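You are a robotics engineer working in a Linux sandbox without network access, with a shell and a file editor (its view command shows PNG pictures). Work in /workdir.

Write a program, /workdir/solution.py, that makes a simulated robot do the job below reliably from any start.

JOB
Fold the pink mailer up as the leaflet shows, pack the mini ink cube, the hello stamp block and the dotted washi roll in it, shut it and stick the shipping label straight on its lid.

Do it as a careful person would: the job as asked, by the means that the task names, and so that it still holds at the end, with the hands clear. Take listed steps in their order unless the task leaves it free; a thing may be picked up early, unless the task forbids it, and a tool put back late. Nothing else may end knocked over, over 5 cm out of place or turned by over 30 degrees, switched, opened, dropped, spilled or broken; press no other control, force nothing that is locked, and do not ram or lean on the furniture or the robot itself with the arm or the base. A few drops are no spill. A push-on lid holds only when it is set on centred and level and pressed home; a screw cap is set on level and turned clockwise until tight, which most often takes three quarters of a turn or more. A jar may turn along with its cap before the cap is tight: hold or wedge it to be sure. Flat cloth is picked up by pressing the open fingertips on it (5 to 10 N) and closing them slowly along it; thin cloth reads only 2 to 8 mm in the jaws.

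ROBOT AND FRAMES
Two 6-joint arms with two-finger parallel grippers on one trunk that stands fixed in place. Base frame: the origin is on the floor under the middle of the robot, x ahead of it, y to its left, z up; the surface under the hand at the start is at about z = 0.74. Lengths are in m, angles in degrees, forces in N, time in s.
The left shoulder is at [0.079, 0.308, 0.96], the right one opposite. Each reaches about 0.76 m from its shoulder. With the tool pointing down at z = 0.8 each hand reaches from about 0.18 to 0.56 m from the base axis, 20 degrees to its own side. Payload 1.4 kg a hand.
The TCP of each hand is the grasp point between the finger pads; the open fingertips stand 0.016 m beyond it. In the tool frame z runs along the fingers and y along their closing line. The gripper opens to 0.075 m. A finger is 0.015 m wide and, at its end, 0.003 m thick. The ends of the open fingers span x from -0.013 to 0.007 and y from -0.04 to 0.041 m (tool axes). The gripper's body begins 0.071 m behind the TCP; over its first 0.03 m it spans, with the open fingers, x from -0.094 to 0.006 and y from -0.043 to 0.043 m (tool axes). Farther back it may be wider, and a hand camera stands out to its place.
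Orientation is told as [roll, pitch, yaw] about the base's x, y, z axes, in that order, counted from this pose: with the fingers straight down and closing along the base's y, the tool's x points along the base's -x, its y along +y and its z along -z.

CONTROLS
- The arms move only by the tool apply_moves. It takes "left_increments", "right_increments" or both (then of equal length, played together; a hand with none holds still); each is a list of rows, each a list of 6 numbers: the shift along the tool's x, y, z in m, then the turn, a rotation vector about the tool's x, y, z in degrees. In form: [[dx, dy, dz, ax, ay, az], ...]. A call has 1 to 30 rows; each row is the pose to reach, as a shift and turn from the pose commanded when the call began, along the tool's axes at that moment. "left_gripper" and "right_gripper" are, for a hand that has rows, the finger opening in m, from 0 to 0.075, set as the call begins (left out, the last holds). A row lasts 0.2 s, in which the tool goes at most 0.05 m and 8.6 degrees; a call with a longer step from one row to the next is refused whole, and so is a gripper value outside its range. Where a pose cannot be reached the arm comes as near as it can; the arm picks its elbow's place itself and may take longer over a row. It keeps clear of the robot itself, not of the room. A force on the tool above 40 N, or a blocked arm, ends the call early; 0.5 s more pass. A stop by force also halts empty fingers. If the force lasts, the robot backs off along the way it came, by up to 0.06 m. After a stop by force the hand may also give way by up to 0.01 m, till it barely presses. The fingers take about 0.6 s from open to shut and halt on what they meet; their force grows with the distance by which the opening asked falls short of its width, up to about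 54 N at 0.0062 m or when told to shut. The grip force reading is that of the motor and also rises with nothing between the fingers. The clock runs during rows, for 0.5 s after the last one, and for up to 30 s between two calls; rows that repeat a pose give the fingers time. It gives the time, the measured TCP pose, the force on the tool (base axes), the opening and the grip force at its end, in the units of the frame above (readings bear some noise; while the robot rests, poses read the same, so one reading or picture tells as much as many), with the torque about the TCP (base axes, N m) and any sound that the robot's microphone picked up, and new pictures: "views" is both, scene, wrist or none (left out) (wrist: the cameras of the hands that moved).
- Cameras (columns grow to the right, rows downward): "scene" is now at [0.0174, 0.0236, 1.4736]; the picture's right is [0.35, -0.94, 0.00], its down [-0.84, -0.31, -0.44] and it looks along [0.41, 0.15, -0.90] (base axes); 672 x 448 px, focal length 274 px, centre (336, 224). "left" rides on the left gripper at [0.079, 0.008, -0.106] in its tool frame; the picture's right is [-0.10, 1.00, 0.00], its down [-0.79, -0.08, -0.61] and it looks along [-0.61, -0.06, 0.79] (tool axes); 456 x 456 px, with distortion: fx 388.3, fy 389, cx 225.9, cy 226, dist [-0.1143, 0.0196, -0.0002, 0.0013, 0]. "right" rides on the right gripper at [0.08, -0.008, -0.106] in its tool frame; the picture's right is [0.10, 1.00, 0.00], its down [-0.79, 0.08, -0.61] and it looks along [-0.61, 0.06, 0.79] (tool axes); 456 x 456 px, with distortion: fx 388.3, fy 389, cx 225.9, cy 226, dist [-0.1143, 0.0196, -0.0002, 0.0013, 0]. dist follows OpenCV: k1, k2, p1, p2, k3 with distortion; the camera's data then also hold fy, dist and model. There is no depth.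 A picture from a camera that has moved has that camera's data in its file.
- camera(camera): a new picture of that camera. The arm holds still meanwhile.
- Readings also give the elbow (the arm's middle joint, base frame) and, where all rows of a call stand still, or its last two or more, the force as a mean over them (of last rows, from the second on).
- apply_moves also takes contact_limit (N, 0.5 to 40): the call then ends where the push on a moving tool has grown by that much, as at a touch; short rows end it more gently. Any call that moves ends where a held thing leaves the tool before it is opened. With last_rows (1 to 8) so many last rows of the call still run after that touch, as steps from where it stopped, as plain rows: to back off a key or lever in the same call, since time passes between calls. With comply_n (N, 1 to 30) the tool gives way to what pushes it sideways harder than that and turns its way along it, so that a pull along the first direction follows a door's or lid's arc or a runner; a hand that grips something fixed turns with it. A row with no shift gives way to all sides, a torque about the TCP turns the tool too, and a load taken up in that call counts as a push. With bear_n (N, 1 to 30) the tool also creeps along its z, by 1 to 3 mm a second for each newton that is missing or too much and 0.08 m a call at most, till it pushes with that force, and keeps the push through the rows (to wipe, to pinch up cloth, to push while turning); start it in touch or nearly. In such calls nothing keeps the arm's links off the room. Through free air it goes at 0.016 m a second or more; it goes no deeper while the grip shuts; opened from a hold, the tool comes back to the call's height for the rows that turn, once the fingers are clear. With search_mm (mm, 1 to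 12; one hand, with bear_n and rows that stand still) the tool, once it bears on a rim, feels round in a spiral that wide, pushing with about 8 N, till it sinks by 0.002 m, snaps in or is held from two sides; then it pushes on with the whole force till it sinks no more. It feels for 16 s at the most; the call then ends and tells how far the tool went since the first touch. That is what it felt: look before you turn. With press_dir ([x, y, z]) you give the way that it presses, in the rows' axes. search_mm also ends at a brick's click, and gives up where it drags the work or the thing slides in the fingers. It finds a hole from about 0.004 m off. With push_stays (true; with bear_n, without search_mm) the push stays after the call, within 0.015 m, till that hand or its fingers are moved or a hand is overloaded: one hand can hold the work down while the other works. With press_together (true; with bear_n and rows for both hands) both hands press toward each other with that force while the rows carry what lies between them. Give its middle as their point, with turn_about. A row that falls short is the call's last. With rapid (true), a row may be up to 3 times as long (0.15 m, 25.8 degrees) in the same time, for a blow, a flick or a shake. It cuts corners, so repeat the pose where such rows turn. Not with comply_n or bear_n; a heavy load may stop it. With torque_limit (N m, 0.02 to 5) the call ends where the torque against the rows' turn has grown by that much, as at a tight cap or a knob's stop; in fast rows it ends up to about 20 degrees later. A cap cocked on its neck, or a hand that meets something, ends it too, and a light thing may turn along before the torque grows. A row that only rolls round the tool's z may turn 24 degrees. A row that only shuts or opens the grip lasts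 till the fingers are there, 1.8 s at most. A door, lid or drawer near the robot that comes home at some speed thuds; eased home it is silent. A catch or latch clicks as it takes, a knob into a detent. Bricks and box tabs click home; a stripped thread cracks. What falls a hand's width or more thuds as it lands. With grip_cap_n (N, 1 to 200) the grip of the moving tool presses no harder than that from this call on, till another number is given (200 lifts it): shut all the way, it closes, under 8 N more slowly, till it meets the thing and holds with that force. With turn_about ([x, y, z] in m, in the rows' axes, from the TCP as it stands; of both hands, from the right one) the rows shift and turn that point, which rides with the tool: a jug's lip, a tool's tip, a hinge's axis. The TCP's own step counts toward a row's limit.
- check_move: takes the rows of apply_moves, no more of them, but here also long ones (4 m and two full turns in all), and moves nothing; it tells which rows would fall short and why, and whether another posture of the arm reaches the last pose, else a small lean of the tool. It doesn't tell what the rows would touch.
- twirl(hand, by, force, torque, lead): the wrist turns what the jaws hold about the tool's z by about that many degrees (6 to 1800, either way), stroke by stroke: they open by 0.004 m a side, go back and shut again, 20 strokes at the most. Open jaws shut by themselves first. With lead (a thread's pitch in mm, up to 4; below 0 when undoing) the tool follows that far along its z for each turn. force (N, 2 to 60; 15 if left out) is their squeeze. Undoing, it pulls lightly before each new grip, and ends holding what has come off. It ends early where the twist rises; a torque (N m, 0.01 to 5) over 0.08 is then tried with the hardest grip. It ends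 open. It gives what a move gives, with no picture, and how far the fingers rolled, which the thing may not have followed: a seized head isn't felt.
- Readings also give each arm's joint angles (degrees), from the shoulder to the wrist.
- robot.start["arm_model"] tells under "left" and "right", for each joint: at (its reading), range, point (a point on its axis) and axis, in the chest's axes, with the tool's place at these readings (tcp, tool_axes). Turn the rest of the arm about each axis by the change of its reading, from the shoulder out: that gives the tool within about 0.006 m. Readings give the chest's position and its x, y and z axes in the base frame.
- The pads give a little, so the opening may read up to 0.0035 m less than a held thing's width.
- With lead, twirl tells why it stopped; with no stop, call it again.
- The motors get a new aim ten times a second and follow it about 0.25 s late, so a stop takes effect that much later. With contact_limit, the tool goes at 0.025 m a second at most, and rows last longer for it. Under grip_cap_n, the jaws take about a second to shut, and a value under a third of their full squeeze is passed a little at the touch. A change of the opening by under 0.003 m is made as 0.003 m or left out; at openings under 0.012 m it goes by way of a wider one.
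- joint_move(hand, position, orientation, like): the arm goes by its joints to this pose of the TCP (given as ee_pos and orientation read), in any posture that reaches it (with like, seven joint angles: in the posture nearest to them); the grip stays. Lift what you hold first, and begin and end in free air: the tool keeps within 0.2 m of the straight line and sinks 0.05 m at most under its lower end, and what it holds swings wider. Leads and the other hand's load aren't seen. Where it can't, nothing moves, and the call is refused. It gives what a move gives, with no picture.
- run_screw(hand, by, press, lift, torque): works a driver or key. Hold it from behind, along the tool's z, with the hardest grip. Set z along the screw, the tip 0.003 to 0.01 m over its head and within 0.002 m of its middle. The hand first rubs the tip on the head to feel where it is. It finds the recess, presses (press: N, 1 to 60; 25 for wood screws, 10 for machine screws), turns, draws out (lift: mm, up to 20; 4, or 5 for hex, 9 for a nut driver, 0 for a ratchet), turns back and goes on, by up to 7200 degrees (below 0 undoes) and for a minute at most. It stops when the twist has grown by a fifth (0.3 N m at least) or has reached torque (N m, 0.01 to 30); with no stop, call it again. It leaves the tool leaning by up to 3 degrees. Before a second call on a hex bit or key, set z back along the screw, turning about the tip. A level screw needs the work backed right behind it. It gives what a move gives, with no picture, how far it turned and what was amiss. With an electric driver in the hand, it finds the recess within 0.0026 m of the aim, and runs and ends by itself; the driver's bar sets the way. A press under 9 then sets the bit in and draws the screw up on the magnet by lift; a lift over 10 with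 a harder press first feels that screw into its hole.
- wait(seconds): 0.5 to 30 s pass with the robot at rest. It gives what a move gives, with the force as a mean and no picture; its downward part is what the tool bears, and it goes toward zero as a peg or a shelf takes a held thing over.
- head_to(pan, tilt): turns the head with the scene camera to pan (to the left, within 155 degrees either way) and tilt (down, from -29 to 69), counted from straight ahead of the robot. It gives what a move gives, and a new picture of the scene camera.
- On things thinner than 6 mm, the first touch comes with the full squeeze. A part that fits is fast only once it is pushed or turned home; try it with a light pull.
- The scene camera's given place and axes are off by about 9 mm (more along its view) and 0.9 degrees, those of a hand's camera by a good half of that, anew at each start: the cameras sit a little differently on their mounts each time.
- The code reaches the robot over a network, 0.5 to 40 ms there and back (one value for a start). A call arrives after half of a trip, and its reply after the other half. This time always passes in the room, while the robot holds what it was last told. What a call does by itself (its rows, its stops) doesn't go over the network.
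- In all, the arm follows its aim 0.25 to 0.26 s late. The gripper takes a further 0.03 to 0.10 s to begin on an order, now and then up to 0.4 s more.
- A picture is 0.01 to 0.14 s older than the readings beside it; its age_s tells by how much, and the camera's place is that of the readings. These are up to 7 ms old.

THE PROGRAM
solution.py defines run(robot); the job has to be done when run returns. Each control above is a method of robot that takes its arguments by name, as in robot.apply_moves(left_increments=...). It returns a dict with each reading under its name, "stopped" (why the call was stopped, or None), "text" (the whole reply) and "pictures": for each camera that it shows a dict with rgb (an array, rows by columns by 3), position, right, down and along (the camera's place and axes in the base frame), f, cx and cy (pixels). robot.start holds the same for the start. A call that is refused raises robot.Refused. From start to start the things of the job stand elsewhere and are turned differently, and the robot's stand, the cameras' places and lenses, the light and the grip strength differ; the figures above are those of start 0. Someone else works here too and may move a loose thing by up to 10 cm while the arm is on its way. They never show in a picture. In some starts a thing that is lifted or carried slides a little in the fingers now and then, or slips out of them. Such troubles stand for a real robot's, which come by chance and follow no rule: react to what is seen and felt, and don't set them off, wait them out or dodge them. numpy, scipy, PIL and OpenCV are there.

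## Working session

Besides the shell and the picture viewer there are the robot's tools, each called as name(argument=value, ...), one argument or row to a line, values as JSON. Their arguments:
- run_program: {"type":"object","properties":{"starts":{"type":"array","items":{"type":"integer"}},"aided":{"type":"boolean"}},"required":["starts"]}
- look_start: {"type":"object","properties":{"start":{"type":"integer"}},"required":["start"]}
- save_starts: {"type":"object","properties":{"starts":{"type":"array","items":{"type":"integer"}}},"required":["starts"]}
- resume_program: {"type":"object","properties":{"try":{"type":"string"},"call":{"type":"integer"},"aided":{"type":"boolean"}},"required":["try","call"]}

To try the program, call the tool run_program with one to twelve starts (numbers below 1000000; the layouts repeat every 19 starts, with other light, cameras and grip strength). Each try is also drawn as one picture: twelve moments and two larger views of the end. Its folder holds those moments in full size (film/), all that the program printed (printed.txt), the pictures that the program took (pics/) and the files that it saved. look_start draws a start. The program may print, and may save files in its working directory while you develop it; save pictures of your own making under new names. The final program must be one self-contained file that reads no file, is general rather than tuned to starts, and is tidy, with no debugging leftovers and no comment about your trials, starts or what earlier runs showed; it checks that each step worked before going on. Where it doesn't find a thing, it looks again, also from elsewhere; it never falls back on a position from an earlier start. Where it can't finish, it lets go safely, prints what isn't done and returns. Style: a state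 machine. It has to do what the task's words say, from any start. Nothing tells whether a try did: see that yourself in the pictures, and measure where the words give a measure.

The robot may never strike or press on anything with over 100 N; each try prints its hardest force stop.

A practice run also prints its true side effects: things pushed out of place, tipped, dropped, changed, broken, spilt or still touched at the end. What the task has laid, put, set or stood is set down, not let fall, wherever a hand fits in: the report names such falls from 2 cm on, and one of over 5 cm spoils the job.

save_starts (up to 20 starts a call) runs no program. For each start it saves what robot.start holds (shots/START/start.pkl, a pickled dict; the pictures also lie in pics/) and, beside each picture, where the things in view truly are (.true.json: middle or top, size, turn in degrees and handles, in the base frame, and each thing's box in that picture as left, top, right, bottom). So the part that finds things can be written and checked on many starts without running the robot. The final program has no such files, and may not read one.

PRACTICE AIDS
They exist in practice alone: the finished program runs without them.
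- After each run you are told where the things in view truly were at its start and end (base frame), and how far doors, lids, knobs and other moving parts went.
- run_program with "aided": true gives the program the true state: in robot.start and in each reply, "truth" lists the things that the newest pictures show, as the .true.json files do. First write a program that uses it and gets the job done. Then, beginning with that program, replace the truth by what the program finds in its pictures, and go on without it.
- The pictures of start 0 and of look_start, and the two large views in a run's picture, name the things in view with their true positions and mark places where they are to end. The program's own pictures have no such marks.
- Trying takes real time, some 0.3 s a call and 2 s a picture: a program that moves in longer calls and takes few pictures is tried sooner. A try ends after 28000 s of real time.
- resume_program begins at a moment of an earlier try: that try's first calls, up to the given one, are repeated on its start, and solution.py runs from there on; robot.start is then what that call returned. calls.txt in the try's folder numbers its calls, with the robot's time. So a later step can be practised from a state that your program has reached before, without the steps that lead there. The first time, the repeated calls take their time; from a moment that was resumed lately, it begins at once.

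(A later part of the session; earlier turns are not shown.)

```bash
cd /workdir/dev && cat > lab4.py <<'E'
from mv import *
import os
for d in sorted(glob.glob('../runs/*_start*')):
    if int(os.path.basename(d)[:3])<76 or not os.path.exists(d+'/moves.pkl'): continue
    ms=[m for m in moves(d) if 'hold_label/press_on' in m[1]]
    if not ms: continue
    n,w,h,a,q,wf=ms[-1]; tr=tracker_at(d,n); P=inverse(tr.box)@true_chain(h,unplain(a).goal,tr.errors(h)).pose; z=-P[:3,2]
    e=[l for l in open(d+'/log.txt') if l.startswith(f'[{n}] ')][0]
    print(d[8:].replace('_start','.'),'%.0f/%.0f'%(np.degrees(np.arccos(z[2])),atan2(z[1],z[0])),re.search(r' e\[.*?\]',e).group(0),end='; ')
E
./py lab4.py
```

```text
077.1 8/90  e[-0 0 0.3]; 079.101 8/90  e[-1.2 1.7 0 ]; 079.103 8/85  e[0 0 0]; 084.120 40/58  e[-0.8 3.2 -1.1]; 088.136 40/58  e[-0.3 0.5 -1.5]; 088.138 28/58  e[-3.3 3.5 -2 ]; 092.137 15/90  e[-2.9 -0.3 -1.7]; 092.146 15/72  e[-2.2 -1 -0.7]; 096.137 15/72  e[-3.9 1.3 -1.7]; 097.159 15/72  e[-2.4 -0 -2.5]; 097.163 15/72  e[-2.1 0.9 -1.9]; 097.166 15/72  e[-3 0.3 -2.2]; 097.167 15/72  e[-1.1 0.7 -1.4]; 097.170 28/72  e[-0.7 1.8 0.5]; 100.152 15/72  e[-1.1 1.3 -0.7]; 100.160 15/72  e[-1.1 1.2 -1.1]; 100.164 15/72  e[-0.6 0.5 -1.2]; 100.187 15/72  e[-0.4 0.4 -0.9]; 105.186 15/72  e[-1.8 -0.3 -2.3]; 105.188 15/72  e[-1.3 2.6 -1.4]; 105.191 15/72  e[4.4 2.7 -0.9]; 105.192 15/72  e[-2.9 1.9 -1.2]; 105.199 15/72  e[-1.2 1.9 -0.5]; 115.200 40/90  e[-1.3 3.2 -0.6]; 115.201 15/72  e[-1.2 2 -1.4]; 115.202 15/72  e[-0.8 0.3 -1 ]; 115.203 15/72  e[-1.1 0.8 -0.9]; 115.204 15/72  e[0.1 1.4 -1 ]; 115.205 15/72  e[-0.7 0.6 -1.6]; 115.206 15/72  e[-1.3 -0.9 -0.9]; 115.207 15/72  e[-0.4 2.1 -1.3]; 116.208 15/72  e[0.3 1.4 0.8]; 116.209 15/72  e[-0.5 0.9 0.1]; 116.210 15/72  e[-1.9 -0.6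 -0.8]; 116.214 15/72  e[-1.5 1.3 -2.2]; 116.216 15/72  e[-3.1 0.2 -1.9]; 116.217 15/72  e[-2.2 -0.8 -1.1]; 116.218 15/72  e[0.3 -1 -0.6]; 117.211 15/72  e[-1.1 1.7 -0.4]; 117.212 15/72  e[-1.6 1.4 -1.8]; 117.213 15/72  e[-2.3 0.4 -1.3]; 117.215 15/72  e[-3.6 -0.7 -0.8]; 117.219 40/90  e[-1.6 1.4 -0.8]; 117.220 15/72  e[-4.3 4.1 -1.6]; 117.221 15/72  e[-0.9 -0.5 -1.1]; 117.222 15/72  e[-0.6 1.1 -0.7]; 118.223 15/72  e[-3 1.2 -1.5]; 118.224 28/72  e[-0.5 0.5 -0.8]; 118.225 15/72  e[1.3 2 0.1]; 118.226 15/72  e[-1.9 0 -1.5]; 118.227 28/72  e[-0.2 0.4 0.2]; 118.228 15/72  e[0.6 0.2 -0.8]; 118.229 15/72  e[-2.8 3.4 -1.5]; 118.230 15/72  e[-1.6 1.1 -1.3]; 118.231 15/72  e[-2.7 3.1 -2.3]; 118.232 15/72  e[-2 1.7 -1.8]; 118.233 15/72  e[-1.7 0.5 -1.3]; 118.238 40/72  e[0.5 3.5 -0.6]; 121.234 15/72  e[-2.4 1.1 -1.6]; 121.235 15/72  e[-2.9 0.3 -2 ]; 121.236 15/90  e[-3.3 -0.3 -1.5]; 121.237 15/72  e[-0.1 4 -0.6]; 121.239 15/72  e[-1.2 1.6 -1 ]; 121.240 15/72  e[-0.8 -0.2 -1 ]; 121.241 15/72  e[-1.9 -0.2 -0.8]; 121.242 15/72  e[-1 1.7 -1.8]; 121.243 15/72  e[-0.4 1.5 -0.8]; 121.244 15/72  e[-1.5 2.4 -1.2]; 121.245 15/72  e[0.9 1.1 -1 ]; 121.246 15/72  e[-0.8 1.4 0.2]; 124.252 15/72  e[-4 -0.3 -1.1]; 124.257 40/72  e[-2 2.6 -0.8]; 
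```

```bash
cd /workdir/dev && cat > base1.py <<'E'
from mv import *
from lab1 import names
import os
lo,hi=np.array(BASE_PLATE).T; base=skin([lattice(*BASE_PLATE)],16)
def near(h,q,gap=40):
    c=Chain(h,q); r=[]
    for i,l in enumerate(arm_lumps(h,c,gap)[:16]):
        p=skin([l],5); r.append((round(norm(p-np.clip(p,lo,hi)).min()),names[i]))
    return round(clearance(h,c,gap,base)),min(r)
print(near('right',vec(-19.2,-4.5,157.4,3.9,106.8,31.3)))
rows=[]
for d in sorted(glob.glob('../runs/*_start*')):
    if int(os.path.basename(d)[:3])<88 or not os.path.exists(d+'/moves.pkl'): continue
    txt=open(d+'/log.txt').read(); bad={int(n):s for n,s in re.findall(r"call (\d+) apply_moves .*robot's body; short by ([\d.]+)",txt)}
    gaps={int(n):float(g) for n,g in re.findall(r"^\[(\d+)\] .* g([\d.]+)/",txt,re.M)}
    for n,w,h,a,q,wf in moves(d):
        if n in bad: print('refused',d[8:],n,w,bad[n],near(h,q,gaps.get(n,40))); continue
        cmd=a['command']
        if min(place(cmd,CAMERA_MOUNT[h][:3,3])[0],place(cmd,(-44,0,-182))[0]-60)>200: continue
        qc=solve_arm(h,cmd)[0]; c=clearance(h,Chain(h,qc),gaps.get(n,40),base)
        if c<14.5: rows.append((round(c),d[8:],w.split('/')[-1],near(h,qc,gaps.get(n,40))[1]))
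import collections
for r,k in sorted(collections.Counter((r[0],r[2],r[3]) for r in rows).items()): print(r,k,end='; ')
E
./py base1.py
```

```text
(8, (10, 'cam'))
refused 088_start135 253 hold_side_flap/press_on 0.014 (30, (57, 'cam'))
refused 088_start135 258 recover/back_off 0.012 (30, (52, 'cam'))
refused 088_start135 261 recover/back_off 0.009 (30, (51, 'cam'))
refused 088_start135 264 recover/back_off 0.005 (30, (50, 'cam'))
refused 088_start135 276 hold_side_flap/press_on 0.022 (30, (56, 'cam'))
refused 088_start135 280 recover/back_off 0.006 (30, (43, 'cam'))
refused 088_start135 281 recover/back_off 0.012 (30, (43, 'cam'))
refused 088_start135 284 give_up/back_off 0.01 (30, (43, 'cam'))
refused 088_start142 269 hold_side_flap/press_on 0.018 (30, (59, 'cam'))
refused 088_start142 273 recover/back_off 0.011 (27, (41, 'cam'))
refused 088_start142 276 recover/back_off 0.006 (24, (36, 'cam'))
refused 088_start142 288 hold_side_flap/press_on 0.023 (30, (56, 'cam'))
refused 097_start167 44 vantage/travel 0.005 (30, (39, 'cam'))
refused 103_start162 538 pick/travel 0.007 (2, (2, 'rail'))
refused 103_start162 540 put_aside/pick 0.012 (8, (7, 'rail'))
refused 103_start162 548 pick/travel 0.008 (2, (2, 'rail'))
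refused 103_start162 550 put_aside/pick 0.011 (7, (6, 'rail'))
refused 103_start162 558 pick/travel 0.007 (2, (1, 'rail'))
refused 103_start162 560 put_aside/pick 0.012 (7, (6, 'rail'))
refused 103_start162 568 pick/travel 0.009 (1, (0, 'rail'))
refused 105_start186 43 vantage/travel 0.006 (30, (46, 'cam'))
refused 116_start211 500 pack/pick 0.009 (10, (13, 'cam'))
refused 116_start211 504 give_up/back_off 0.007 (10, (12, 'cam'))
refused 117_start219 597 pack/carry 0.015 (8, (12, 'cam'))
refused 118_start224 42 vantage/travel 0.006 (30, (41, 'cam'))
refused 118_start238 587 pack/carry 0.016 (10, (10, 'cam'))
refused 121_start237 426 side_wall/click_side_wall 0.009 (17, (21, 'cam'))
refused 121_start237 452 side_wall/click_side_wall 0.008 (16, (20, 'cam'))
refused 121_start237 459 side_wall/click_side_wall 0.004 (16, (21, 'cam'))
refused 121_start237 466 side_wall/click_side_wall 0.006 (15, (19, 'cam'))
refused 121_start237 500 side_wall/click_side_wall 0.015 (12, (16, 'cam'))
refused 121_start237 526 side_wall/click_side_wall 0.015 (12, (16, 'cam'))
refused 121_start237 552 side_wall/click_side_wall 0.014 (14, (17, 'cam'))
refused 121_start237 578 side_wall/click_side_wall 0.003 (13, (16, 'cam'))
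refused 121_start237 585 side_wall/click_side_wall 0.007 (15, (20, 'cam'))
refused 121_start237 593 side_wall/click_side_wall 0.005 (17, (19, 'cam'))
refused 121_start239 493 pack/pick 0.013 (8, (9, 'cam'))
refused 121_start243 42 vantage/travel 0.01 (30, (40, 'cam'))
(2, 'back_off', (1, 'rail')) 1; (2, 'leave_label', (2, 'motor')) 1; (3, 'put_aside', (2, 'rail')) 1; (4, 'back_off', (5, 'rail')) 1; (4, 'lift_front_wall', (4, 'cam')) 1; (5, 'drag', (4, 'cam')) 1; (5, 'put_aside', (5, 'rail')) 1; (5, 'settle', (5, 'body')) 1; (6, 'feel_into_slot', (5, 'cam')) 1; (6, 'settle', (6, 'cam')) 1; (6, 'settle', (7, 'body')) 1; (6, 'take_label', (7, 'body')) 3; (7, 'leave_label', (7, 'motor')) 1; (7, 'lift_front_wall', (8, 'cam')) 1; (7, 'pick', (8, 'cam')) 1; (7, 'settle', (10, 'rail')) 1; (7, 'tug', (7, 'cam')) 2; (8, 'back_off', (9, 'cam')) 1; (8, 'drag', (8, 'cam')) 1; (8, 'leave_label', (8, 'motor')) 1; (8, 'put_aside', (9, 'rail')) 1; (8, 'raise_side_wall', (10, 'cam')) 1; (8, 'settle', (9, 'body')) 1; (8, 'take_label', (9, 'body')) 1; (8, 'take_label', (10, 'body')) 6; (9, 'back_off', (9, 'rail')) 1; (9, 'drag', (9, 'cam')) 1; (9, 'lift_front_wall', (9, 'cam')) 1; (9, 'pick', (8, 'cam')) 4; (9, 'pick', (9, 'cam')) 6; (9, 'pick', (11, 'rail')) 2; (9, 'pick', (13, 'cam')) 1; (9, 'pinch', (9, 'cam')) 1; (9, 'pinch', (12, 'cam')) 1; (9, 'pry_front_ear', (9, 'cam')) 2; (9, 'raise_side_wall', (9, 'cam')) 1; (9, 'roll_side_wall', (11, 'cam')) 4; (9, 'settle', (8, 'cam')) 1; (9, 'settle', (9, 'cam')) 2; (9, 'settle', (10, 'body')) 1; (9, 'settle', (10, 'cam')) 4; (9, 'settle', (12, 'cam')) 1; (9, 'travel', (10, 'cam')) 1; (10, 'back_off', (10, 'motor')) 1; (10, 'feel_into_slot', (10, 'cam')) 3; (10, 'feel_into_slot', (11, 'cam')) 1; (10, 'leave_label', (10, 'motor')) 2; (10, 'lift_front_wall',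 (10, 'cam')) 3; (10, 'pick', (9, 'cam')) 1; (10, 'pick', (10, 'cam')) 3; (10, 'pinch', (10, 'cam')) 1; (10, 'pinch', (11, 'cam')) 1; (10, 'pry_front_ear', (11, 'cam')) 1; (10, 'put_down', (11, 'rail')) 1; (10, 'raise_side_wall', (12, 'cam')) 1; (10, 'roll_side_wall', (13, 'cam')) 4; (10, 'settle', (9, 'cam')) 1; (10, 'settle', (10, 'cam')) 3; (10, 'settle', (11, 'body')) 2; (10, 'settle', (11, 'cam')) 2; (10, 'settle', (12, 'body')) 1; (10, 'settle', (13, 'body')) 1; (10, 'take_label', (12, 'body')) 3; (10, 'take_label', (13, 'body')) 2; (10, 'travel', (9, 'rail')) 1; (10, 'travel', (10, 'cam')) 2; (11, 'back_off', (11, 'rail')) 1; (11, 'back_off', (13, 'cam')) 1; (11, 'back_off', (13, 'rail')) 1; (11, 'drag', (12, 'cam')) 1; (11, 'feel_into_slot', (11, 'cam')) 1; (11, 'feel_into_slot', (13, 'cam')) 1; (11, 'leave_label', (12, 'motor')) 2; (11, 'pick', (10, 'cam')) 1; (11, 'pinch', (13, 'cam')) 1; (11, 'pry_front_ear', (10, 'cam')) 1; (11, 'pry_front_ear', (11, 'cam')) 1; (11, 'pry_front_ear', (12, 'cam')) 3; (11, 'put_aside', (13, 'rail')) 1; (11, 'put_down', (12, 'rail')) 1; (11, 'raise_side_wall', (12, 'cam')) 5; (11, 'raise_side_wall', (13, 'cam')) 4; (11, 'raise_side_wall', (14, 'cam')) 1; (11, 'roll_side_wall', (11, 'cam')) 4; (11, 'roll_side_wall', (14, 'cam')) 6; (11, 'settle', (12, 'cam')) 5; (11, 'settle', (13, 'body')) 2; (11, 'settle', (13, 'cam')) 3; (11, 'travel', (12, 'cam')) 1; (11, 'travel', (13, 'f1b')) 2; (11, 'travel', (15, 'f1b')) 1; (12, 'back_off', (12, 'cam')) 1; (12, 'drag', (13, 'cam')) 2; (12, 'feel_into_slot', (13, 'cam')) 2; (12, 'feel_into_slot', (14, 'cam')) 1; (12, 'leave_label', (11, 'motor')) 2; (12, 'leave_label', (12, 'body')) 1; (12, 'leave_label', (12, 'motor')) 2; (12, 'leave_label', (13, 'motor')) 1; (12, 'let_go', (16, 'cam')) 4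; (12, 'lift_front_wall', (12, 'cam')) 1; (12, 'pick', (13, 'cam')) 1; (12, 'pick', (14, 'cam')) 1; (12, 'put_down', (12, 'rail')) 1; (12, 'raise_side_wall', (16, 'cam')) 1; (12, 'roll_side_wall', (14, 'cam')) 4; (12, 'roll_side_wall', (16, 'cam')) 2; (12, 'settle', (11, 'cam')) 1; (12, 'settle', (12, 'cam')) 1; (12, 'settle', (13, 'cam')) 1; (12, 'settle', (14, 'cam')) 3; (12, 'take_label', (15, 'body')) 2; (12, 'take_label', (16, 'body')) 2; (12, 'travel', (11, 'cam')) 1; (12, 'travel', (13, 'cam')) 2; (12, 'travel', (15, 'cam')) 2; (13, 'back_off', (16, 'body')) 1; (13, 'carry', (14, 'cam')) 3; (13, 'click_side_wall', (17, 'cam')) 2; (13, 'drag', (13, 'cam')) 1; (13, 'drag', (14, 'cam')) 2; (13, 'leave_label', (12, 'motor')) 1; (13, 'leave_label', (13, 'motor')) 3; (13, 'leave_label', (14, 'motor')) 1; (13, 'let_go', (16, 'cam')) 2; (13, 'lift_front_wall', (13, 'cam')) 1; (13, 'lift_front_wall', (14, 'cam')) 2; (13, 'lift_front_wall', (15, 'cam')) 1; (13, 'pick', (19, 'cam')) 2; (13, 'pry_front_ear', (14, 'cam')) 1; (13, 'put_down', (14, 'rail')) 1; (13, 'put_down', (15, 'rail')) 2; (13, 'raise_side_wall', (14, 'cam')) 2; (13, 'raise_side_wall', (16, 'cam')) 3; (13, 'raise_side_wall', (17, 'cam')) 3; (13, 'roll_side_wall', (14, 'cam')) 3; (13, 'roll_side_wall', (17, 'cam')) 3; (13, 'roll_side_wall', (18, 'cam')) 1; (13, 'settle', (13, 'cam')) 1; (13, 'settle', (15, 'cam')) 5; (13, 'take_label', (19, 'body')) 1; (13, 'travel', (15, 'cam')) 2; (13, 'travel', (16, 'cam')) 1; (14, 'carry', (14, 'rail')) 1; (14, 'carry', (15, 'cam')) 7; (14, 'carry', (16, 'rail')) 1; (14, 'carry', (17, 'cam')) 1; (14, 'click_side_wall', (16, 'cam')) 1; (14, 'click_side_wall', (18, 'cam')) 1; (14, 'drag', (14, 'cam')) 1; (14, 'drag', (15, 'cam')) 1; (14, 'leave_label', (14, 'motor')) 3; (14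, 'leave_label', (15, 'motor')) 1; (14, 'let_go', (17, 'cam')) 2; (14, 'pick', (15, 'cam')) 1; (14, 'pick', (16, 'cam')) 1; (14, 'pick', (17, 'cam')) 4; (14, 'pick', (17, 'rail')) 1; (14, 'pick', (19, 'cam')) 2; (14, 'pinch', (16, 'cam')) 2; (14, 'put_down', (14, 'rail')) 2; (14, 'put_down', (15, 'rail')) 1; (14, 'put_down', (16, 'rail')) 1; (14, 'put_down', (17, 'cam')) 1; (14, 'raise_side_wall', (15, 'cam')) 1; (14, 'raise_side_wall', (16, 'cam')) 1; (14, 'roll_side_wall', (18, 'cam')) 5; (14, 'settle', (15, 'cam')) 2; (14, 'settle', (16, 'cam')) 5; (14, 'settle', (17, 'rail')) 1; (14, 'settle', (18, 'rail')) 1; (14, 'travel', (14, 'cam')) 1; (14, 'travel', (15, 'cam')) 1; (14, 'travel', (15, 'f1a')) 2; (14, 'tug', (15, 'rod')) 2; 
```

```bash
cd /workdir/dev && cat > base2.py <<'E'
from mv import *
from lab1 import names
from scipy.spatial import cKDTree
import os
def own(h,q,gap=75):
    L=arm_lumps(h,Chain(h,q),gap); T=cKDTree(skin([L[-1]],5)); S=cKDTree(skin([drum(SHOULDER[h]-65*EZ,SHOULDER[h]+45*EZ,50)],5))
    return min((round(T.query(skin([l],5))[0].min()),names[i]) for i,l in enumerate(L[:13])),min((round(S.query(skin([l],5))[0].min()),names[i]) for i,l in enumerate(L[:13]))
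for r,c in [('97.167',44),('105.186',43),('118.224',42),('121.243',42)]:
    for n,w,h,a,q,wf in moves(rundir(r)):
        if n==c: print(r,q,own(h,q),place(Chain(h,q).pose,CAMERA_MOUNT[h][:3,3]),Chain(h,q).pose[:3,3],Chain(h,q).points[4])
E
./py base2.py; ./lg 118.224 30 50 | cut -c1-150
```

```text
97.167 [-11.1   1.6 141.4  42.3  61.7  -0.5] ((10, 'cam'), (20, 'cam')) [ 148.6 -296.1  197. ] [ 230.7 -245.7   85.5] [ 271.8 -341.4  241.4]
105.186 [-11.2   0.2 140.6  44.7  61.8  -1. ] ((9, 'cam'), (20, 'cam')) [ 147.9 -297.3  204.9] [ 229.9 -246.5   93.6] [ 271.2 -341.9  249.7]
118.224 [-10.3   2.9 141.9  41.8  61.3   5.5] ((8, 'cam'), (20, 'cam')) [ 149.7 -283.1  200.3] [ 227.4 -237.8   83.7] [ 271.7 -338.5  235.5]
121.243 [-11.2   3.1 142.1  41.6  61.2   4.9] ((8, 'cam'), (19, 'cam')) [ 149.1 -285.3  199. ] [ 227.4 -240.1   82.7] [ 270.7 -341.6  234.3]
[30] travel r[59 72 34] e[2.3 -0.5 -1 ] F[-0 0 0] g75.0/0 W2/2 
[32] travel r[55 -8 35] e[0.3 0.5 0.5] F[-0 0 -0] g75.0/0 W2/3 
[34] travel r[157 69 98] e[3.4 -0.3 -1.8] F[-1 0 1] g75.0/0 W2/1 
[36] travel r[233 117 55] e[0.2 -1.4 0.2] F[0 1 -1] g75.0/0 W2/5 
[38] travel r[120 145 35] e[2.3 -1.4 -2.4] F[0 -0 1] g75.0/0 W3/3 
[40] travel r[12 112 56] e[-0.6 -0.6 0.3] F[0 0 0] g75.0/0 W2/4 
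  call 42 apply_moves {'right hand out of reach, approached as far as the arm can': "row 12 (row 12: the arm would meet the robot's body; short by 0.0
[42] travel r[268 62 85] e[-12.7 8.3 0.5] F[1 -1 -1] g75.0/0 W2/4 
[44] travel r[50 80 47] e[-13.3 0.7 4.8] F[1 0 -1] g75.0/0 W2/7 
[46] travel r[127 86 37] e[-11.3 4.3 2.8] F[1 -1 -2] g75.0/0 W3/2 
[48] travel r[131 -13 35] e[-9.7 4.7 0.2] F[1 -1 2] g75.0/0 W1/6 
[49] look rrrrrrrrrr box [ 417.5  -50.5 -149.1] T424,-52,-149 agr 0.80 116/2/80/34/66/103/169/79/64/102 
[50] travel r[311 275 204] e[-21 8.3 4.1] F[4 -0 -3] g75.0/0 W2/3 back:0
```

```bash
cd /workdir && cat dev/ed.py && dev/py - <<'E'
import sys; sys.path.insert(0,'dev'); from ed import *
redef("def shortfall(", '''def shortfall(complaint, poses):
    """How much of a move was left out, in mm and degrees. A row that falls short is the last one played."""
    told = re.search(r"row (\\d+).*short by ([\\d.]+) m and ([\\d.]+) degrees", complaint)
    if not told:
        return vec(np.inf, np.inf)
    rest = poses[int(told[1]) - 1:]
    return np.max([apart(rest[0], pose) for pose in rest], axis=0) + (1000 * float(told[2]), float(told[3]))
''')
sub('''                problem = self.reply["stopped"] or shortfall(self.reply)
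''','''                problem = self.reply["stopped"] or self.hindrance(commands)
''')
sub('''    def send(self, commands, grips=None, **options):''','''    def hindrance(self, commands):
        """Why the last call fell well short of these poses, if it did."""
        for hand, complaint in re.findall(r"(left|right) hand out of reach[^:\\n]*:? ?(.*)", self.reply["text"]):
            self.arms[hand].in_step = False
            if hand in commands and (shortfall(complaint, commands[hand][:30]) > (8, 6)).any():
                return f"{hand} hand out of reach: {complaint}"
        return None

    def send(self, commands, grips=None, **options):''')
sub('''    def allows(self, hand, poses, gap, points, margin=5.0):''','''    def asked(self, hand, pose, push=(0, 0, 0)):
        """The arm as it is told to be for a pose and a push. This is what the robot keeps clear of itself."""
        q = self.body.joints_for(hand, pose)[0]
        return Chain(hand, q + give_for(hand, q, push))

    def allows(self, hand, poses, gap, points, margin=5.0):''')
sub('''        if not self.allows(hand, [pose], OPEN, self.obstacles(hand), 24):
            return None''','''        at_shoulder = norm((pose @ CAMERA_MOUNT[hand])[:3, 3] - SHOULDER[hand]) < 110
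        if at_shoulder or not self.allows(hand, [pose], OPEN, self.obstacles(hand), 24):
            return None''')
redef("    def roomiest(", '''    def roomiest(self, poses, gap, force):
        """The first of the poses for pressing down that is well clear of the joints' limits, the room and the other
        arm, or else the clearest."""
        name, other, body = self.name, OTHER[self.name], self.body
        other_arm, other_chain = self.room.other_arm(name), body.chain(other, body.joints(other))
        points = np.vstack([self.room.fixed, other_arm])

        def room(pose):
            q, spare = body.joints_for(name, self.world(pose))
            asked = self.room.asked(name, self.world(pose), -force * EZ)
            *elbow, upper_arm = arm_lumps(name, asked, gap)[-3:]
            return min(17, spare, clearance(name, body.chain(name, q), gap, points),
                       clearance(name, asked, gap, self.room.base) - BASE_MARGIN,
                       clearance(name, asked, gap, other_arm) + 8,
                       clearance(other, other_chain, body.gap(other), skin(elbow, 20)) - 12,
                       clearance(other, other_chain, body.gap(other), skin([upper_arm], 20)))

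        return max(poses, key=room)
''')
redef("    def off_the_base(", '''    def off_the_base(self, pose, push=(0, 0, 0)):
        """A pose in the world, with the hand leant forward if it would come near the robot's base."""
        def is_clear(pose):
            return clearance(self.name, self.room.asked(self.name, pose, push), 0, self.room.base) > BASE_MARGIN + 1

        return next(filter(is_clear, (tipped(pose, tilt * EY) for tilt in range(7))), pose)
''')
sub("lattice((90, 112, 135), (15, 28, 40, 47), (90, 72, 58, 45))]","lattice((100, 90, 112, 135), (42, 47, 28, 15), (73, 90, 58))]")
redef("def can_carry(", '''def can_carry(room, hand, item, stops, points):
    poses, gap = in_steps({hand: stops}, 40, 20)[hand], 2 * item.half[1]
    from_base = (clearance(hand, room.asked(hand, pose), gap, room.base) for pose in poses)
    return room.allows(hand, poses, gap, points, 5) and min(from_base) > BASE_MARGIN - 2
''')
sub('''        aim = blend(tracker.box, end, 0.9) @ inverse(tracker.box) @ aim
        body.move(hand, aim @ hook(), speed=25, push=down)
''','''        aim = blend(tracker.box, end, 0.9) @ inverse(tracker.box) @ aim
        if body.joints_for(hand, aim @ hook())[1] < 2:
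            break
        body.move(hand, aim @ hook(), speed=25, push=down)
''')
redef("    def leave_label(", '''    def leave_label(self):
        """The label sticks to the lower finger, so it is held down while that is drawn away.
        If the wrist has found no room behind it, the hand steepens as it goes."""
        body, name, steeper = self.body, self.worker.name, self.varied(0, 12, 18)

        def pose(back, up=0):
            return tipped(self.tracker.box @ laying(self.style, 10, up, back, 10), steeper * back / 52 * EY)

        if apart(body.pose(name), pose(52))[0] > 20:
            opened, *way = pose(0), *map(self.worker.off_the_base, (pose(22, -2), pose(52)))
            hold_label(self.helper)
            if body.gap(name) < 5:
                body.move(name, opened, gap=10)
            body.move(name, *way, speed=20)
        require(apart(body.pose(name), pose(52))[0] < 20, "the label does not come off the finger")
        body.arms[name].in_step = False
        return "press_label"
''')
sub("trials = [folded(","candidates = [folded(")
sub("for poses in trials]","for poses in candidates]")
sub("enumerate(trials)","enumerate(candidates)")
E
awk 'length>120{print FILENAME": "FNR}' src/*.py; dev/py dev/build.py lib; cat dev/fa.py | head -20
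```

```text
import glob
def sub(a,b,count=1):
    hits=[f for f in sorted(glob.glob('/workdir/src/*.py')) if a in open(f).read()]
    assert len(hits)==1,(len(hits),a[:70]); s=open(hits[0]).read(); assert count==0 or s.count(a)==count,(s.count(a),a[:70]); open(hits[0],'w').write(s.replace(a,b))
def redef(head,new):
    """replaces the def/class that begins with head (with its indentation)"""
    hits=[f for f in sorted(glob.glob('/workdir/src/*.py')) if '\n'+head in open(f).read()]
    assert len(hits)==1,(len(hits),head); s=open(hits[0]).read(); assert s.count('\n'+head)==1,head
    L=s.split('\n'); i=[k for k,l in enumerate(L) if l.startswith(head)][0]; ind=len(head)-len(head.lstrip()); j=i+1
    while j<len(L) and (not L[j].strip() or len(L[j])-len(L[j].lstrip())>ind): j+=1
    while not L[j-1].strip(): j-=1
    if not new.strip():
        while j<len(L)-1 and not L[j].strip(): j+=1
    open(hits[0],'w').write('\n'.join(L[:i]+(new.strip('\n').split('\n') if new.strip() else [])+L[j:]))
"""fa.py RUN CALL crease guess"""
import sys,pickle,time
from mv import *
for spec in sys.argv[1:]:
    r,n,c,g=spec.split(':'); d=pickle.load(open(rundir(r)+'/u%04d.pkl'%int(n),'rb')); tr=unplain(d['tr']); V=unplain(d['views']); c=[x for x in CREASES if abbr(x)==c][0]
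    for v in V: tr.aim(v); "cast" in v.__dict__ or v.balance(MAT_COLOUR)
    tr.expect(c,float(g),6); t=time.time(); tr.find_angle(V,c); a=tr.angles[c]; t=time.time()-t; tr.update(V)
    print(spec,'found',a,'then %.0f'%tr.angles[c],'%.1fs'%t, (100*tr.dbg[::3]).astype(int) if hasattr(tr,'dbg') else '')
```

```bash
cd /workdir/dev && grep -h "== .* pack" ../runs/118_start238/log.txt | head -3; sed -n '/def colours/,/^def best_plan/p' ../src/30_vision.py; cat > off1.py <<'E'
from at import *
import json
d=rundir('118.238'); n=int(re.search(r'== (\d+) pack',open(d+'/log.txt').read()).group(1))
job=job_at('118.238',n); room=job.room; body=job.body; tr=job.tracker
Q={'left':vec(5.4,-2.6,110.8,72.1,89.0,7.3),'right':solve_arm('right',room.parked['right'])[0]}
def view(k):
    p=json.load(open(f'../runs/125_start380010/pics/{k}_scene.json')); p['rgb']=cv2.imread(f'../runs/125_start380010/pics/{k}_scene.png')[...,::-1].copy()
    v=View('scene',p,Q,{h:0 for h in HANDS},{h:75 for h in HANDS}); v.balance(v.balance(MAT_COLOUR)); tr.aim(v); return v
tr.reset(SCENE_AT+np.arange(6),0,[6,6,10,.8,.8,.8]); tr.put_box(373,-94,-9,1,1)
v=view(620); tr.update([v],(40,20,12,7,4,3)); print(plan_of(tr.box),tr.agreement(),tr.state[SCENE_AT:BOX_AT])
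v=view(651); st,cv=tr.state.copy(),tr.cover.copy(); ims=[]
for reach,tw in ((30,20),(130,60),(130,180)):
    tr.state,tr.cover=st.copy(),cv.copy(); tr.aim(v); tr.find_box(v,plan_of(tr.box),reach,tw); a=plan_of(tr.box); tr.update([v]); e=tr.edges[0]
    print(reach,a,plan_of(tr.box),tr.agreement(),len(e.miss),e.expected); ims.append(overlay(tr,v,e))
ev=cv2.cvtColor(np.uint8(tr.evidence(v)*127+127),cv2.COLOR_GRAY2BGR)[120:348,200:428]
cv2.imwrite('../tmp/m.png',np.hstack(ims[:2]+[cv2.resize(ev,(456,456))]))
E
./py off1.py
```

```text
== 478 pack left f0 t=692.6
== 514 pack left f0 t=743.5
== 541 pack left f0 t=781.2
    def colours(self, blur):
        """The picture without its cast. A channel at the top of its range is taken to be brighter still."""
        overexposed = np.float32(self.rgb > 250)
        return cv2.GaussianBlur(self.rgb * (1 + 0.15 * overexposed) / self.cast, (0, 0), blur)

    def tinted(self, name):
        """1 where the picture shows the named colour, else 0."""
        colours = self.colours(0.7)
        if name in TINTS:
            return np.float32(has_tint(colours, name))
        mat, value = has_tint(colours, "green"), colours.max(axis=2)
        value /= np.median(value[mat]) if mat.sum() > 1000 else 112
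        raw = cv2.GaussianBlur(np.float32(self.rgb), (0, 0), 0.7)
        richness = np.minimum(*(cv2.cvtColor(image, cv2.COLOR_RGB2HSV)[..., 1] for image in (raw, raw / self.cast)))
        return np.float32((richness < 0.12) & (value > 1.3) if name == "white" else (value < 1) & ~mat)

    def read(self, image, points):
        """An image's values at world points; 0 outside the picture."""
        pixels = self.project(points)
        return sample(image, pixels) * self.inside(pixels)

    def mask_of(self, lumps, grow):
        mask = np.zeros(self.rgb.shape[:2], np.uint8)
        for lump in lumps:
            ahead = (lump - self.pose[:3, 3]) @ self.pose[:3, 2] > 15
            if ahead.sum() >= 3:
                cv2.fillConvexPoly(mask, cv2.convexHull(self.project(lump[ahead]).round().astype(np.int32)), 1)
        return cv2.dilate(mask, np.ones((2 * grow + 1, 2 * grow + 1), np.uint8))


def sample(image, pixels, order=1):
    return map_coordinates(image, [pixels[..., 1], pixels[..., 0]], order=order, mode="nearest")


def redness(colours):
    """Above zero on the pink card, near zero on grey things, below zero on the green mat."""
    return (colours[..., 0] - colours[..., 1]) / (colours[..., 0] + colours[..., 1] + 20)


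def find_fingertips(views):
    """Pixels of the two open fingertips' corners, from pictures of which two or more have a bright background."""
    view = views[0]
    bright = np.sort([v.colours(0.6).max(axis=2) for v in views], axis=0)[-2]
    to_camera = view.pose @ inverse(CAMERA_MOUNT[view.name])
    across, along = np.meshgrid(np.arange(12, 72, 0.1), np.arange(-36, 44, 0.1))
    pixels = []
    for s in (1, -1):
        grid = view.project(place(to_camera, np.stack([np.full_like(across, 6), s * across, along], axis=-1)))
        patch = sample(bright, grid)
        dark, light = np.percentile(patch[:60], 8), np.percentile(patch[100:], 60)
        _, labels = cv2.connectedComponents(np.uint8(patch < 0.7 * dark + 0.3 * light))
        if not labels[0].any():
            return None
        core = np.uint8(labels == np.bincount(labels[0][labels[0] > 0]).argmax())
        finger = cv2.dilate(core, np.ones((21, 21))) & (patch < (dark + light) / 2)
        end = np.flatnonzero(finger.sum(axis=1) > 4).max()
        if not 35 < end < len(patch) - 5 or finger[end - 30].sum() > 75:
            return None
        pixels.append(grid[end, np.flatnonzero(finger[end - 30]).max() - 15])
    return np.array(pixels)


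[373.  -94.1  -9.4] 0.9523809523809523 [-3.4  1.5  2.5 -0.2 -0.8 -0.3]
30 [380.  -36.1  25.6] [375.8 -43.3  25.2] 0.15384615384615385 85 351
130 [382.5  57.9 -84.4] [382.4  57.9 -86.6] 0.2085889570552147 38 163
130 [447.   37.4 165.6] [450.2  36.4 166.8] 0.05185185185185185 36 135
```

View /workdir/tmp/m.png

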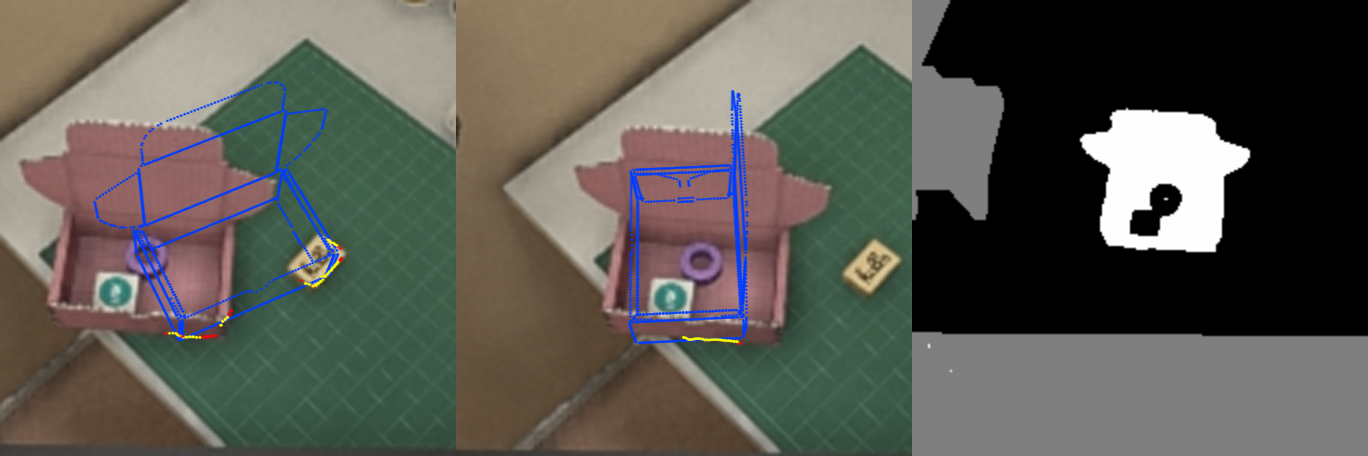

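```bash
cd /workdir && grep -n "def best_plan" -A14 src/*.py | cut -d- -f3-; grep -n "def card_points" -B3 -A8 src/*.py | cut -d- -f3-
```

```text
src/35_things.py:14:def best_plan(score, guess, reach, shift, twist, angle):
    """The best (x, y, yaw) within reach and twist of a guess, in steps of shift and angle."""
    shifts = np.arange(-np.ceil(reach / shift), np.ceil(reach / shift) + 1) * shift
    plans = guess + lattice(shifts, shifts, np.arange(-np.ceil(twist / angle), np.ceil(twist / angle) + 1) * angle)
    return plans[np.concatenate([score(part) for part in np.array_split(plans, len(plans) // 1000 + 1)]).argmax()]


def border(half, grow, height, count=12):
    """Points round a rectangle, each moved outward by grow."""
    run = np.linspace(-0.85, 0.85, count)
    return np.vstack([lattice(run * half[0], vec(1, -1) * (half[1] + grow), [height]),
                      lattice(vec(1, -1) * (half[0] + grow), run * half[1], [height])])


def find_mat(view, image):
    return poses


src/20_mailer.py:103:def card_points(poses, names=PANELS):
    return np.vstack([place(poses[name], FACES[name]) for name in names])


def on(panel, point, **angles):
    """Where a point of the flat blank is in the mailer's frame when creases are bent as named."""
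    return place(folded(np.eye(4), {name.replace("_", " "): angle for name, angle in angles.items()})[panel], point)
```

```bash
cd /workdir && cp dev/lib.py dev/lib_prev.py && dev/py - <<'E'
import sys; sys.path.insert(0,'dev'); from ed import *
redef("    def find_box(", '''    def find_box(self, view, guess, reach, twist):
        """Searches widely for where the mailer, folded as it is, covers the most pink."""
        points, image = card_points(folded(np.eye(4), self.angles))[::7], np.minimum(self.evidence(view), 0.5)

        def covered(plan):
            return (image * view.mask_of(outlines(folded(lying(*plan), self.angles)), 0)).sum()

        for shift, angle, blur in ((16, 10, 3), (5, 3, 1.2), (1.5, 1, 0.8)):
            soft, steps = cv2.GaussianBlur(image, (0, 0), blur), np.ceil(twist / angle)
            guess = max((best_plan(lambda plans: view.read(soft, spread_out(points, plans)).sum(axis=1),
                                   guess + step * angle * EZ, reach, shift, 0, 1)
                         for step in np.arange(-steps, steps + 1)), key=covered)
            reach, twist = shift, angle
        self.put_box(*guess, 5, 3)
''')
sub('''        outlines = [place(pose, np.insert(PANELS[name].outline, 2, 1, axis=1)) for name, pose in still.items()]
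''','')
sub("view.mask_of(outlines, 1)","view.mask_of(outlines(still), 1)")
sub('''def on(panel, point, **angles):''','''def outlines(poses):
    return [place(pose, np.insert(PANELS[name].outline, 2, 1, axis=1)) for name, pose in poses.items()]


def on(panel, point, **angles):''')
E
grep -n "outlines" src/*.py | cut -c1-100; dev/py dev/build.py lib; cd dev; cat > fb.py <<'E'
from mv import *
import lib_prev,os,collections
rng=np.random.default_rng(int(sys.argv[1])); S=collections.Counter(); t0=time.time()
ds=sorted(glob.glob('../runs/11[78]_start*')+glob.glob('../runs/121_start*'))
for d in ds[int(sys.argv[1])%2::2]:
    fs=sorted(glob.glob(d+'/u*.pkl'))
    for k,f in enumerate([fs[0]]+list(rng.choice(fs[4:],7))):
        u=pickle.load(open(f,'rb')); V=unplain(u['views']); v=V[-1]
        if v.name!='scene': continue
        a=rng.uniform(0,360); off=vec(90*cos(a),90*sin(a),rng.uniform(-30,30)); r=[]
        for fb in (lib_prev.Tracker.find_box,Tracker.find_box):
            tr=unplain(copy.deepcopy(u['post'])); true=plan_of(tr.box)
            if k==0: tr.state[SCENE_AT:BOX_AT]=0
            tr.aim(v); fb(tr,v,true+off,*((130,180) if k==0 else (130,60))); e=plan_of(tr.box)-true; r.append((round(norm(e[:2])),round(abs(wrap(e[2])))))
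        ok=[x<(30 if k==0 else 10) and y<6 for x,y in r]; S[(k==0,*ok)]+=1
        if not ok[1]: print(f[8:],r,{abbr(c):round(x) for c,x in tr.angles.items() if abs(x)>15 and 'ear' not in c and 'top' not in c and 'inner' not in c})
print(S,time.time()-t0)
E
./py fb.py 0 > ../tmp/a.txt & ./py fb.py 1 > ../tmp/b.txt; wait; cat ../tmp/a.txt ../tmp/b.txt | tr -d "'"
```

```text
src/20_mailer.py:107:def outlines(poses):
src/40_tracker.py:120:            return (image * view.mask_of(outlines(folded(lying(*plan), self.an
src/40_tracker.py:139:            unexplained = np.minimum(evidence, 1.0 - view.mask_of(outlines(sti
117_start211/u0455.pkl [(45, 101), (9, 9)] {front: 90, back: 89, lo: 90, ro: 89}
117_start211/u0362.pkl [(29, 2), (29, 0)] {front: 89, back: 88, lo: 89}
118_start223/u0422.pkl [(49, 61), (45, 5)] {front: 90, back: 89, lo: 90, ro: 90}
118_start223/u0557.pkl [(42, 98), (15, 2)] {front: 90, back: 90, lo: 89, ro: 90}
118_start225/u0333.pkl [(41, 2), (41, 1)] {front: 90, back: 88, lo: 89}
118_start229/u0477.pkl [(12, 2), (13, 1)] {front: 90, back: 90, lo: 89, ro: 89}
118_start229/u0619.pkl [(15, 24), (15, 23)] {front: 87, back: 90, lid: 91, flap: 89, lo: 89, lw: 90, ro: 89, rw: 90}
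118_start231/u0701.pkl [(30, 2), (33, 1)] {front: 88, back: 90, lid: 91, flap: 89, lo: 89, lw: 90, ro: 89, rw: 90}
118_start233/u0728.pkl [(13, 24), (15, 7)] {front: 87, back: 90, lid: 91, flap: 89, lo: 90, lw: 90, ro: 89, rw: 90}
121_start234/u0362.pkl [(16, 0), (13, 1)] {front: 90, back: 89, lo: 90}
121_start234/u0544.pkl [(28, 86), (19, 5)] {front: 90, back: 90, lo: 90, ro: 90}
121_start239/u0415.pkl [(45, 100), (12, 1)] {front: 89, back: 89, lo: 90}
121_start241/u0598.pkl [(17, 2), (18, 0)] {front: 89, back: 90, lo: 89, ro: 89}
121_start245/u0368.pkl [(13, 1), (13, 0)] {front: 90, back: 89, lo: 89}
Counter({(False, True, True): 70, (False, False, True): 28, (True, True, True): 16, (False, False, False): 14}) 67.87425398826599
117_start212/u0609.pkl [(27, 87), (11, 3)] {front: 90, back: 90, lo: 89, ro: 90, rw: 93}
117_start215/u0325.pkl [(12, 0), (11, 1)] {front: 89, back: 89, lo: 90}
117_start220/u0525.pkl [(41, 89), (49, 10)] {front: 90, back: 89, lo: 90, ro: 89}
117_start220/u0641.pkl [(28, 87), (17, 4)] {front: 90, back: 90, lo: 89, ro: 89}
118_start228/u0307.pkl [(29, 1), (29, 0)] {front: 89, back: 88, lo: 89}
118_start230/u0405.pkl [(14, 1), (14, 1)] {front: 90, back: 89, lo: 90}
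118_start238/u0478.pkl [(71, 66), (13, 1)] {front: 90, back: 89, lo: 88, ro: 90}
121_start240/u0683.pkl [(13, 2), (20, 25)] {front: 87, back: 90, lid: 91, flap: 89, lo: 90, lw: 90, ro: 89, rw: 90}
121_start244/u0331.pkl [(17, 1), (17, 1)] {front: 90, back: 89, lo: 90}
121_start246/u0752.pkl [(143, 45), (45, 15)] {front: 88, back: 90, lid: 91, flap: 89, lo: 89, lw: 90, ro: 90, rw: 90}
Counter({(False, True, True): 80, (False, False, True): 22, (True, True, True): 16, (False, False, False): 10}) 67.91345834732056
```

```bash
cd /workdir && dev/py - <<'E'
import sys; sys.path.insert(0,'dev'); from ed import *
redef("    def find_box(", '''    def find_box(self, view, guess, reach, twist):
        """Searches widely for where the mailer, folded as it is, covers the most pink."""
        points, image = card_points(folded(np.eye(4), self.angles))[::7], np.minimum(self.evidence(view), 0.5)
        soft = cv2.GaussianBlur(image, (0, 0), 3)

        def on_pink(plans):
            return view.read(soft, spread_out(points, plans)).sum(axis=1)

        def covered(plan):
            return (image * view.mask_of(outlines(folded(lying(*plan), self.angles)), 0)).sum()

        guess = max((best_plan(on_pink, guess + (0, 0, yaw), reach, 16, 0, 1) for yaw in range(-twist, twist + 1, 10)),
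                    key=covered)
        for shift, angle in ((16, 8), (10, 5), (5, 3), (2, 1.2)):
            guess = best_plan(lambda plans: list(map(covered, plans)), guess, 2 * shift, shift, angle, angle)
        self.put_box(*guess, 5, 3)
''')
E
dev/py dev/build.py lib; cd dev; ./py fb.py 0 > ../tmp/a.txt & ./py fb.py 1 > ../tmp/b.txt; wait; cat ../tmp/a.txt ../tmp/b.txt | tr -d "'"; ./py off1.py
```

```text
117_start211/u0612.pkl [(6, 11), (10, 1)] {front: 89, back: 90, lo: 89, lw: 90, ro: 90, rw: 95}
117_start211/u0455.pkl [(45, 101), (4, 7)] {front: 90, back: 89, lo: 90, ro: 89}
118_start229/u0619.pkl [(15, 24), (3, 6)] {front: 87, back: 90, lid: 91, flap: 89, lo: 89, lw: 90, ro: 89, rw: 90}
118_start233/u0728.pkl [(13, 24), (7, 9)] {front: 87, back: 90, lid: 91, flap: 89, lo: 90, lw: 90, ro: 89, rw: 90}
Counter({(False, True, True): 70, (False, False, True): 38, (True, True, True): 16, (False, False, False): 4}) 106.18853902816772
117_start212/u0721.pkl [(2, 5), (11, 3)] {front: 88, back: 90, lid: 91, flap: 89, lo: 89, lw: 90, ro: 90, rw: 90}
121_start240/u0683.pkl [(13, 2), (11, 12)] {front: 87, back: 90, lid: 91, flap: 89, lo: 90, lw: 90, ro: 89, rw: 90}
121_start246/u0752.pkl [(143, 45), (65, 37)] {front: 88, back: 90, lid: 91, flap: 89, lo: 89, lw: 90, ro: 90, rw: 90}
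Counter({(False, True, True): 79, (False, False, True): 30, (True, True, True): 16, (False, False, False): 2, (False, True, False): 1}) 106.73998951911926
[373.  -94.1  -9.4] 0.9523809523809523 [-3.4  1.5  2.5 -0.2 -0.8 -0.3]
30 [358.    3.9  27.8] [355.9   2.8  27.7] 0.06349206349206349 41 252
130 [351.   44.9  -4.4] [352.8  43.4  -4.7] 0.9553072625698324 175 179
130 [351.   44.9  -4.4] [352.8  43.4  -4.7] 0.9553072625698324 175 179
```

```bash
cd /workdir && sed -n 50,135p runs/125_start9518/calls.txt | awk '{printf "%s:%s:%.1f ", $1, substr($4,1,1), $2-p; p=$2}'; echo; cat runs/123_start252/printed.txt; grep -l "passed its limit" runs/1[01-2]*/log.txt | while read f; do echo $f; grep -B1 -A1 "call.*passed its limit" $f | cut -c1-230; done | head -50
```

```text
50:a:102.4 51:c:0.0 52:c:0.2 53:c:6.1 54:a:6.9 55:c:0.0 56:a:3.2 57:a:1.1 58:a:0.8 59:a:0.8 60:a:0.7 61:a:2.2 62:a:0.7 63:a:0.9 64:a:2.6 65:a:0.7 66:a:0.8 67:a:0.7 68:a:0.8 69:a:0.8 70:a:0.8 71:a:1.2 72:a:1.1 73:a:0.9 74:a:1.2 75:c:0.0 76:c:2.1 77:j:1.8 78:a:3.3 79:c:0.1 80:a:1.3 81:a:1.1 82:a:0.8 83:a:0.7 84:a:0.7 85:a:2.2 86:a:0.7 87:a:0.8 88:a:1.5 89:a:0.7 90:a:0.8 91:a:0.7 92:a:0.8 93:a:0.7 94:a:0.7 95:a:1.0 96:a:1.1 97:a:1.0 98:a:1.1 99:c:0.0 100:c:0.4 101:j:2.0 102:a:2.4 103:c:0.0 104:a:2.0 105:a:1.1 106:a:0.8 107:a:0.7 108:a:0.7 109:a:2.4 110:a:0.7 111:a:0.8 112:a:2.6 113:a:0.8 114:a:0.7 115:a:0.7 116:a:0.8 117:a:0.7 118:a:0.7 119:a:1.1 120:a:1.2 121:a:1.3 122:a:0.8 123:a:0.7 124:c:0.0 125:j:2.0 126:a:1.2 127:c:0.0 128:a:2.1 129:a:1.1 130:a:0.8 131:a:2.1 132:a:0.7 133:a:0.8 134:a:0.7 135:a:0.8 
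The mailer is folded, packed, shut and labelled.
runs/118_start238/log.txt
[468] side_wall/click_side_wall l[-21 77 27] e[1.6 -3.8 5.5] F[0 1 -0] g15.8/1 W3/13 lo:89 lt:76 li:93 lfe:89 lbe:89
  call 469 apply_moves stopped in row 1 (right hand): the force on the tool passed its limit at 40 N (the readings are from after the stop); the commanded pose is now the measured one [-1.0, -1.1, 0.2] [0.2, 0.2, 2.2]
[470] click_side_wall/pinch l[-21 80 26] e[1.5 -1.3 5 ] F[0 0 -0] g8.9/37 W4/10 lo:90 lt:70 li:110 lfe:90 lbe:90 :T368,-91,-8 z1 t0
```

```bash
cd /workdir && cat > solution.py <<'E'
def run(robot):
    print(" | ".join(l for l in robot.start["text"].split("\n") if not any(w in l for w in ("chest","head","right_","right j","elbow"))))
E
```

```text
(no output)
```

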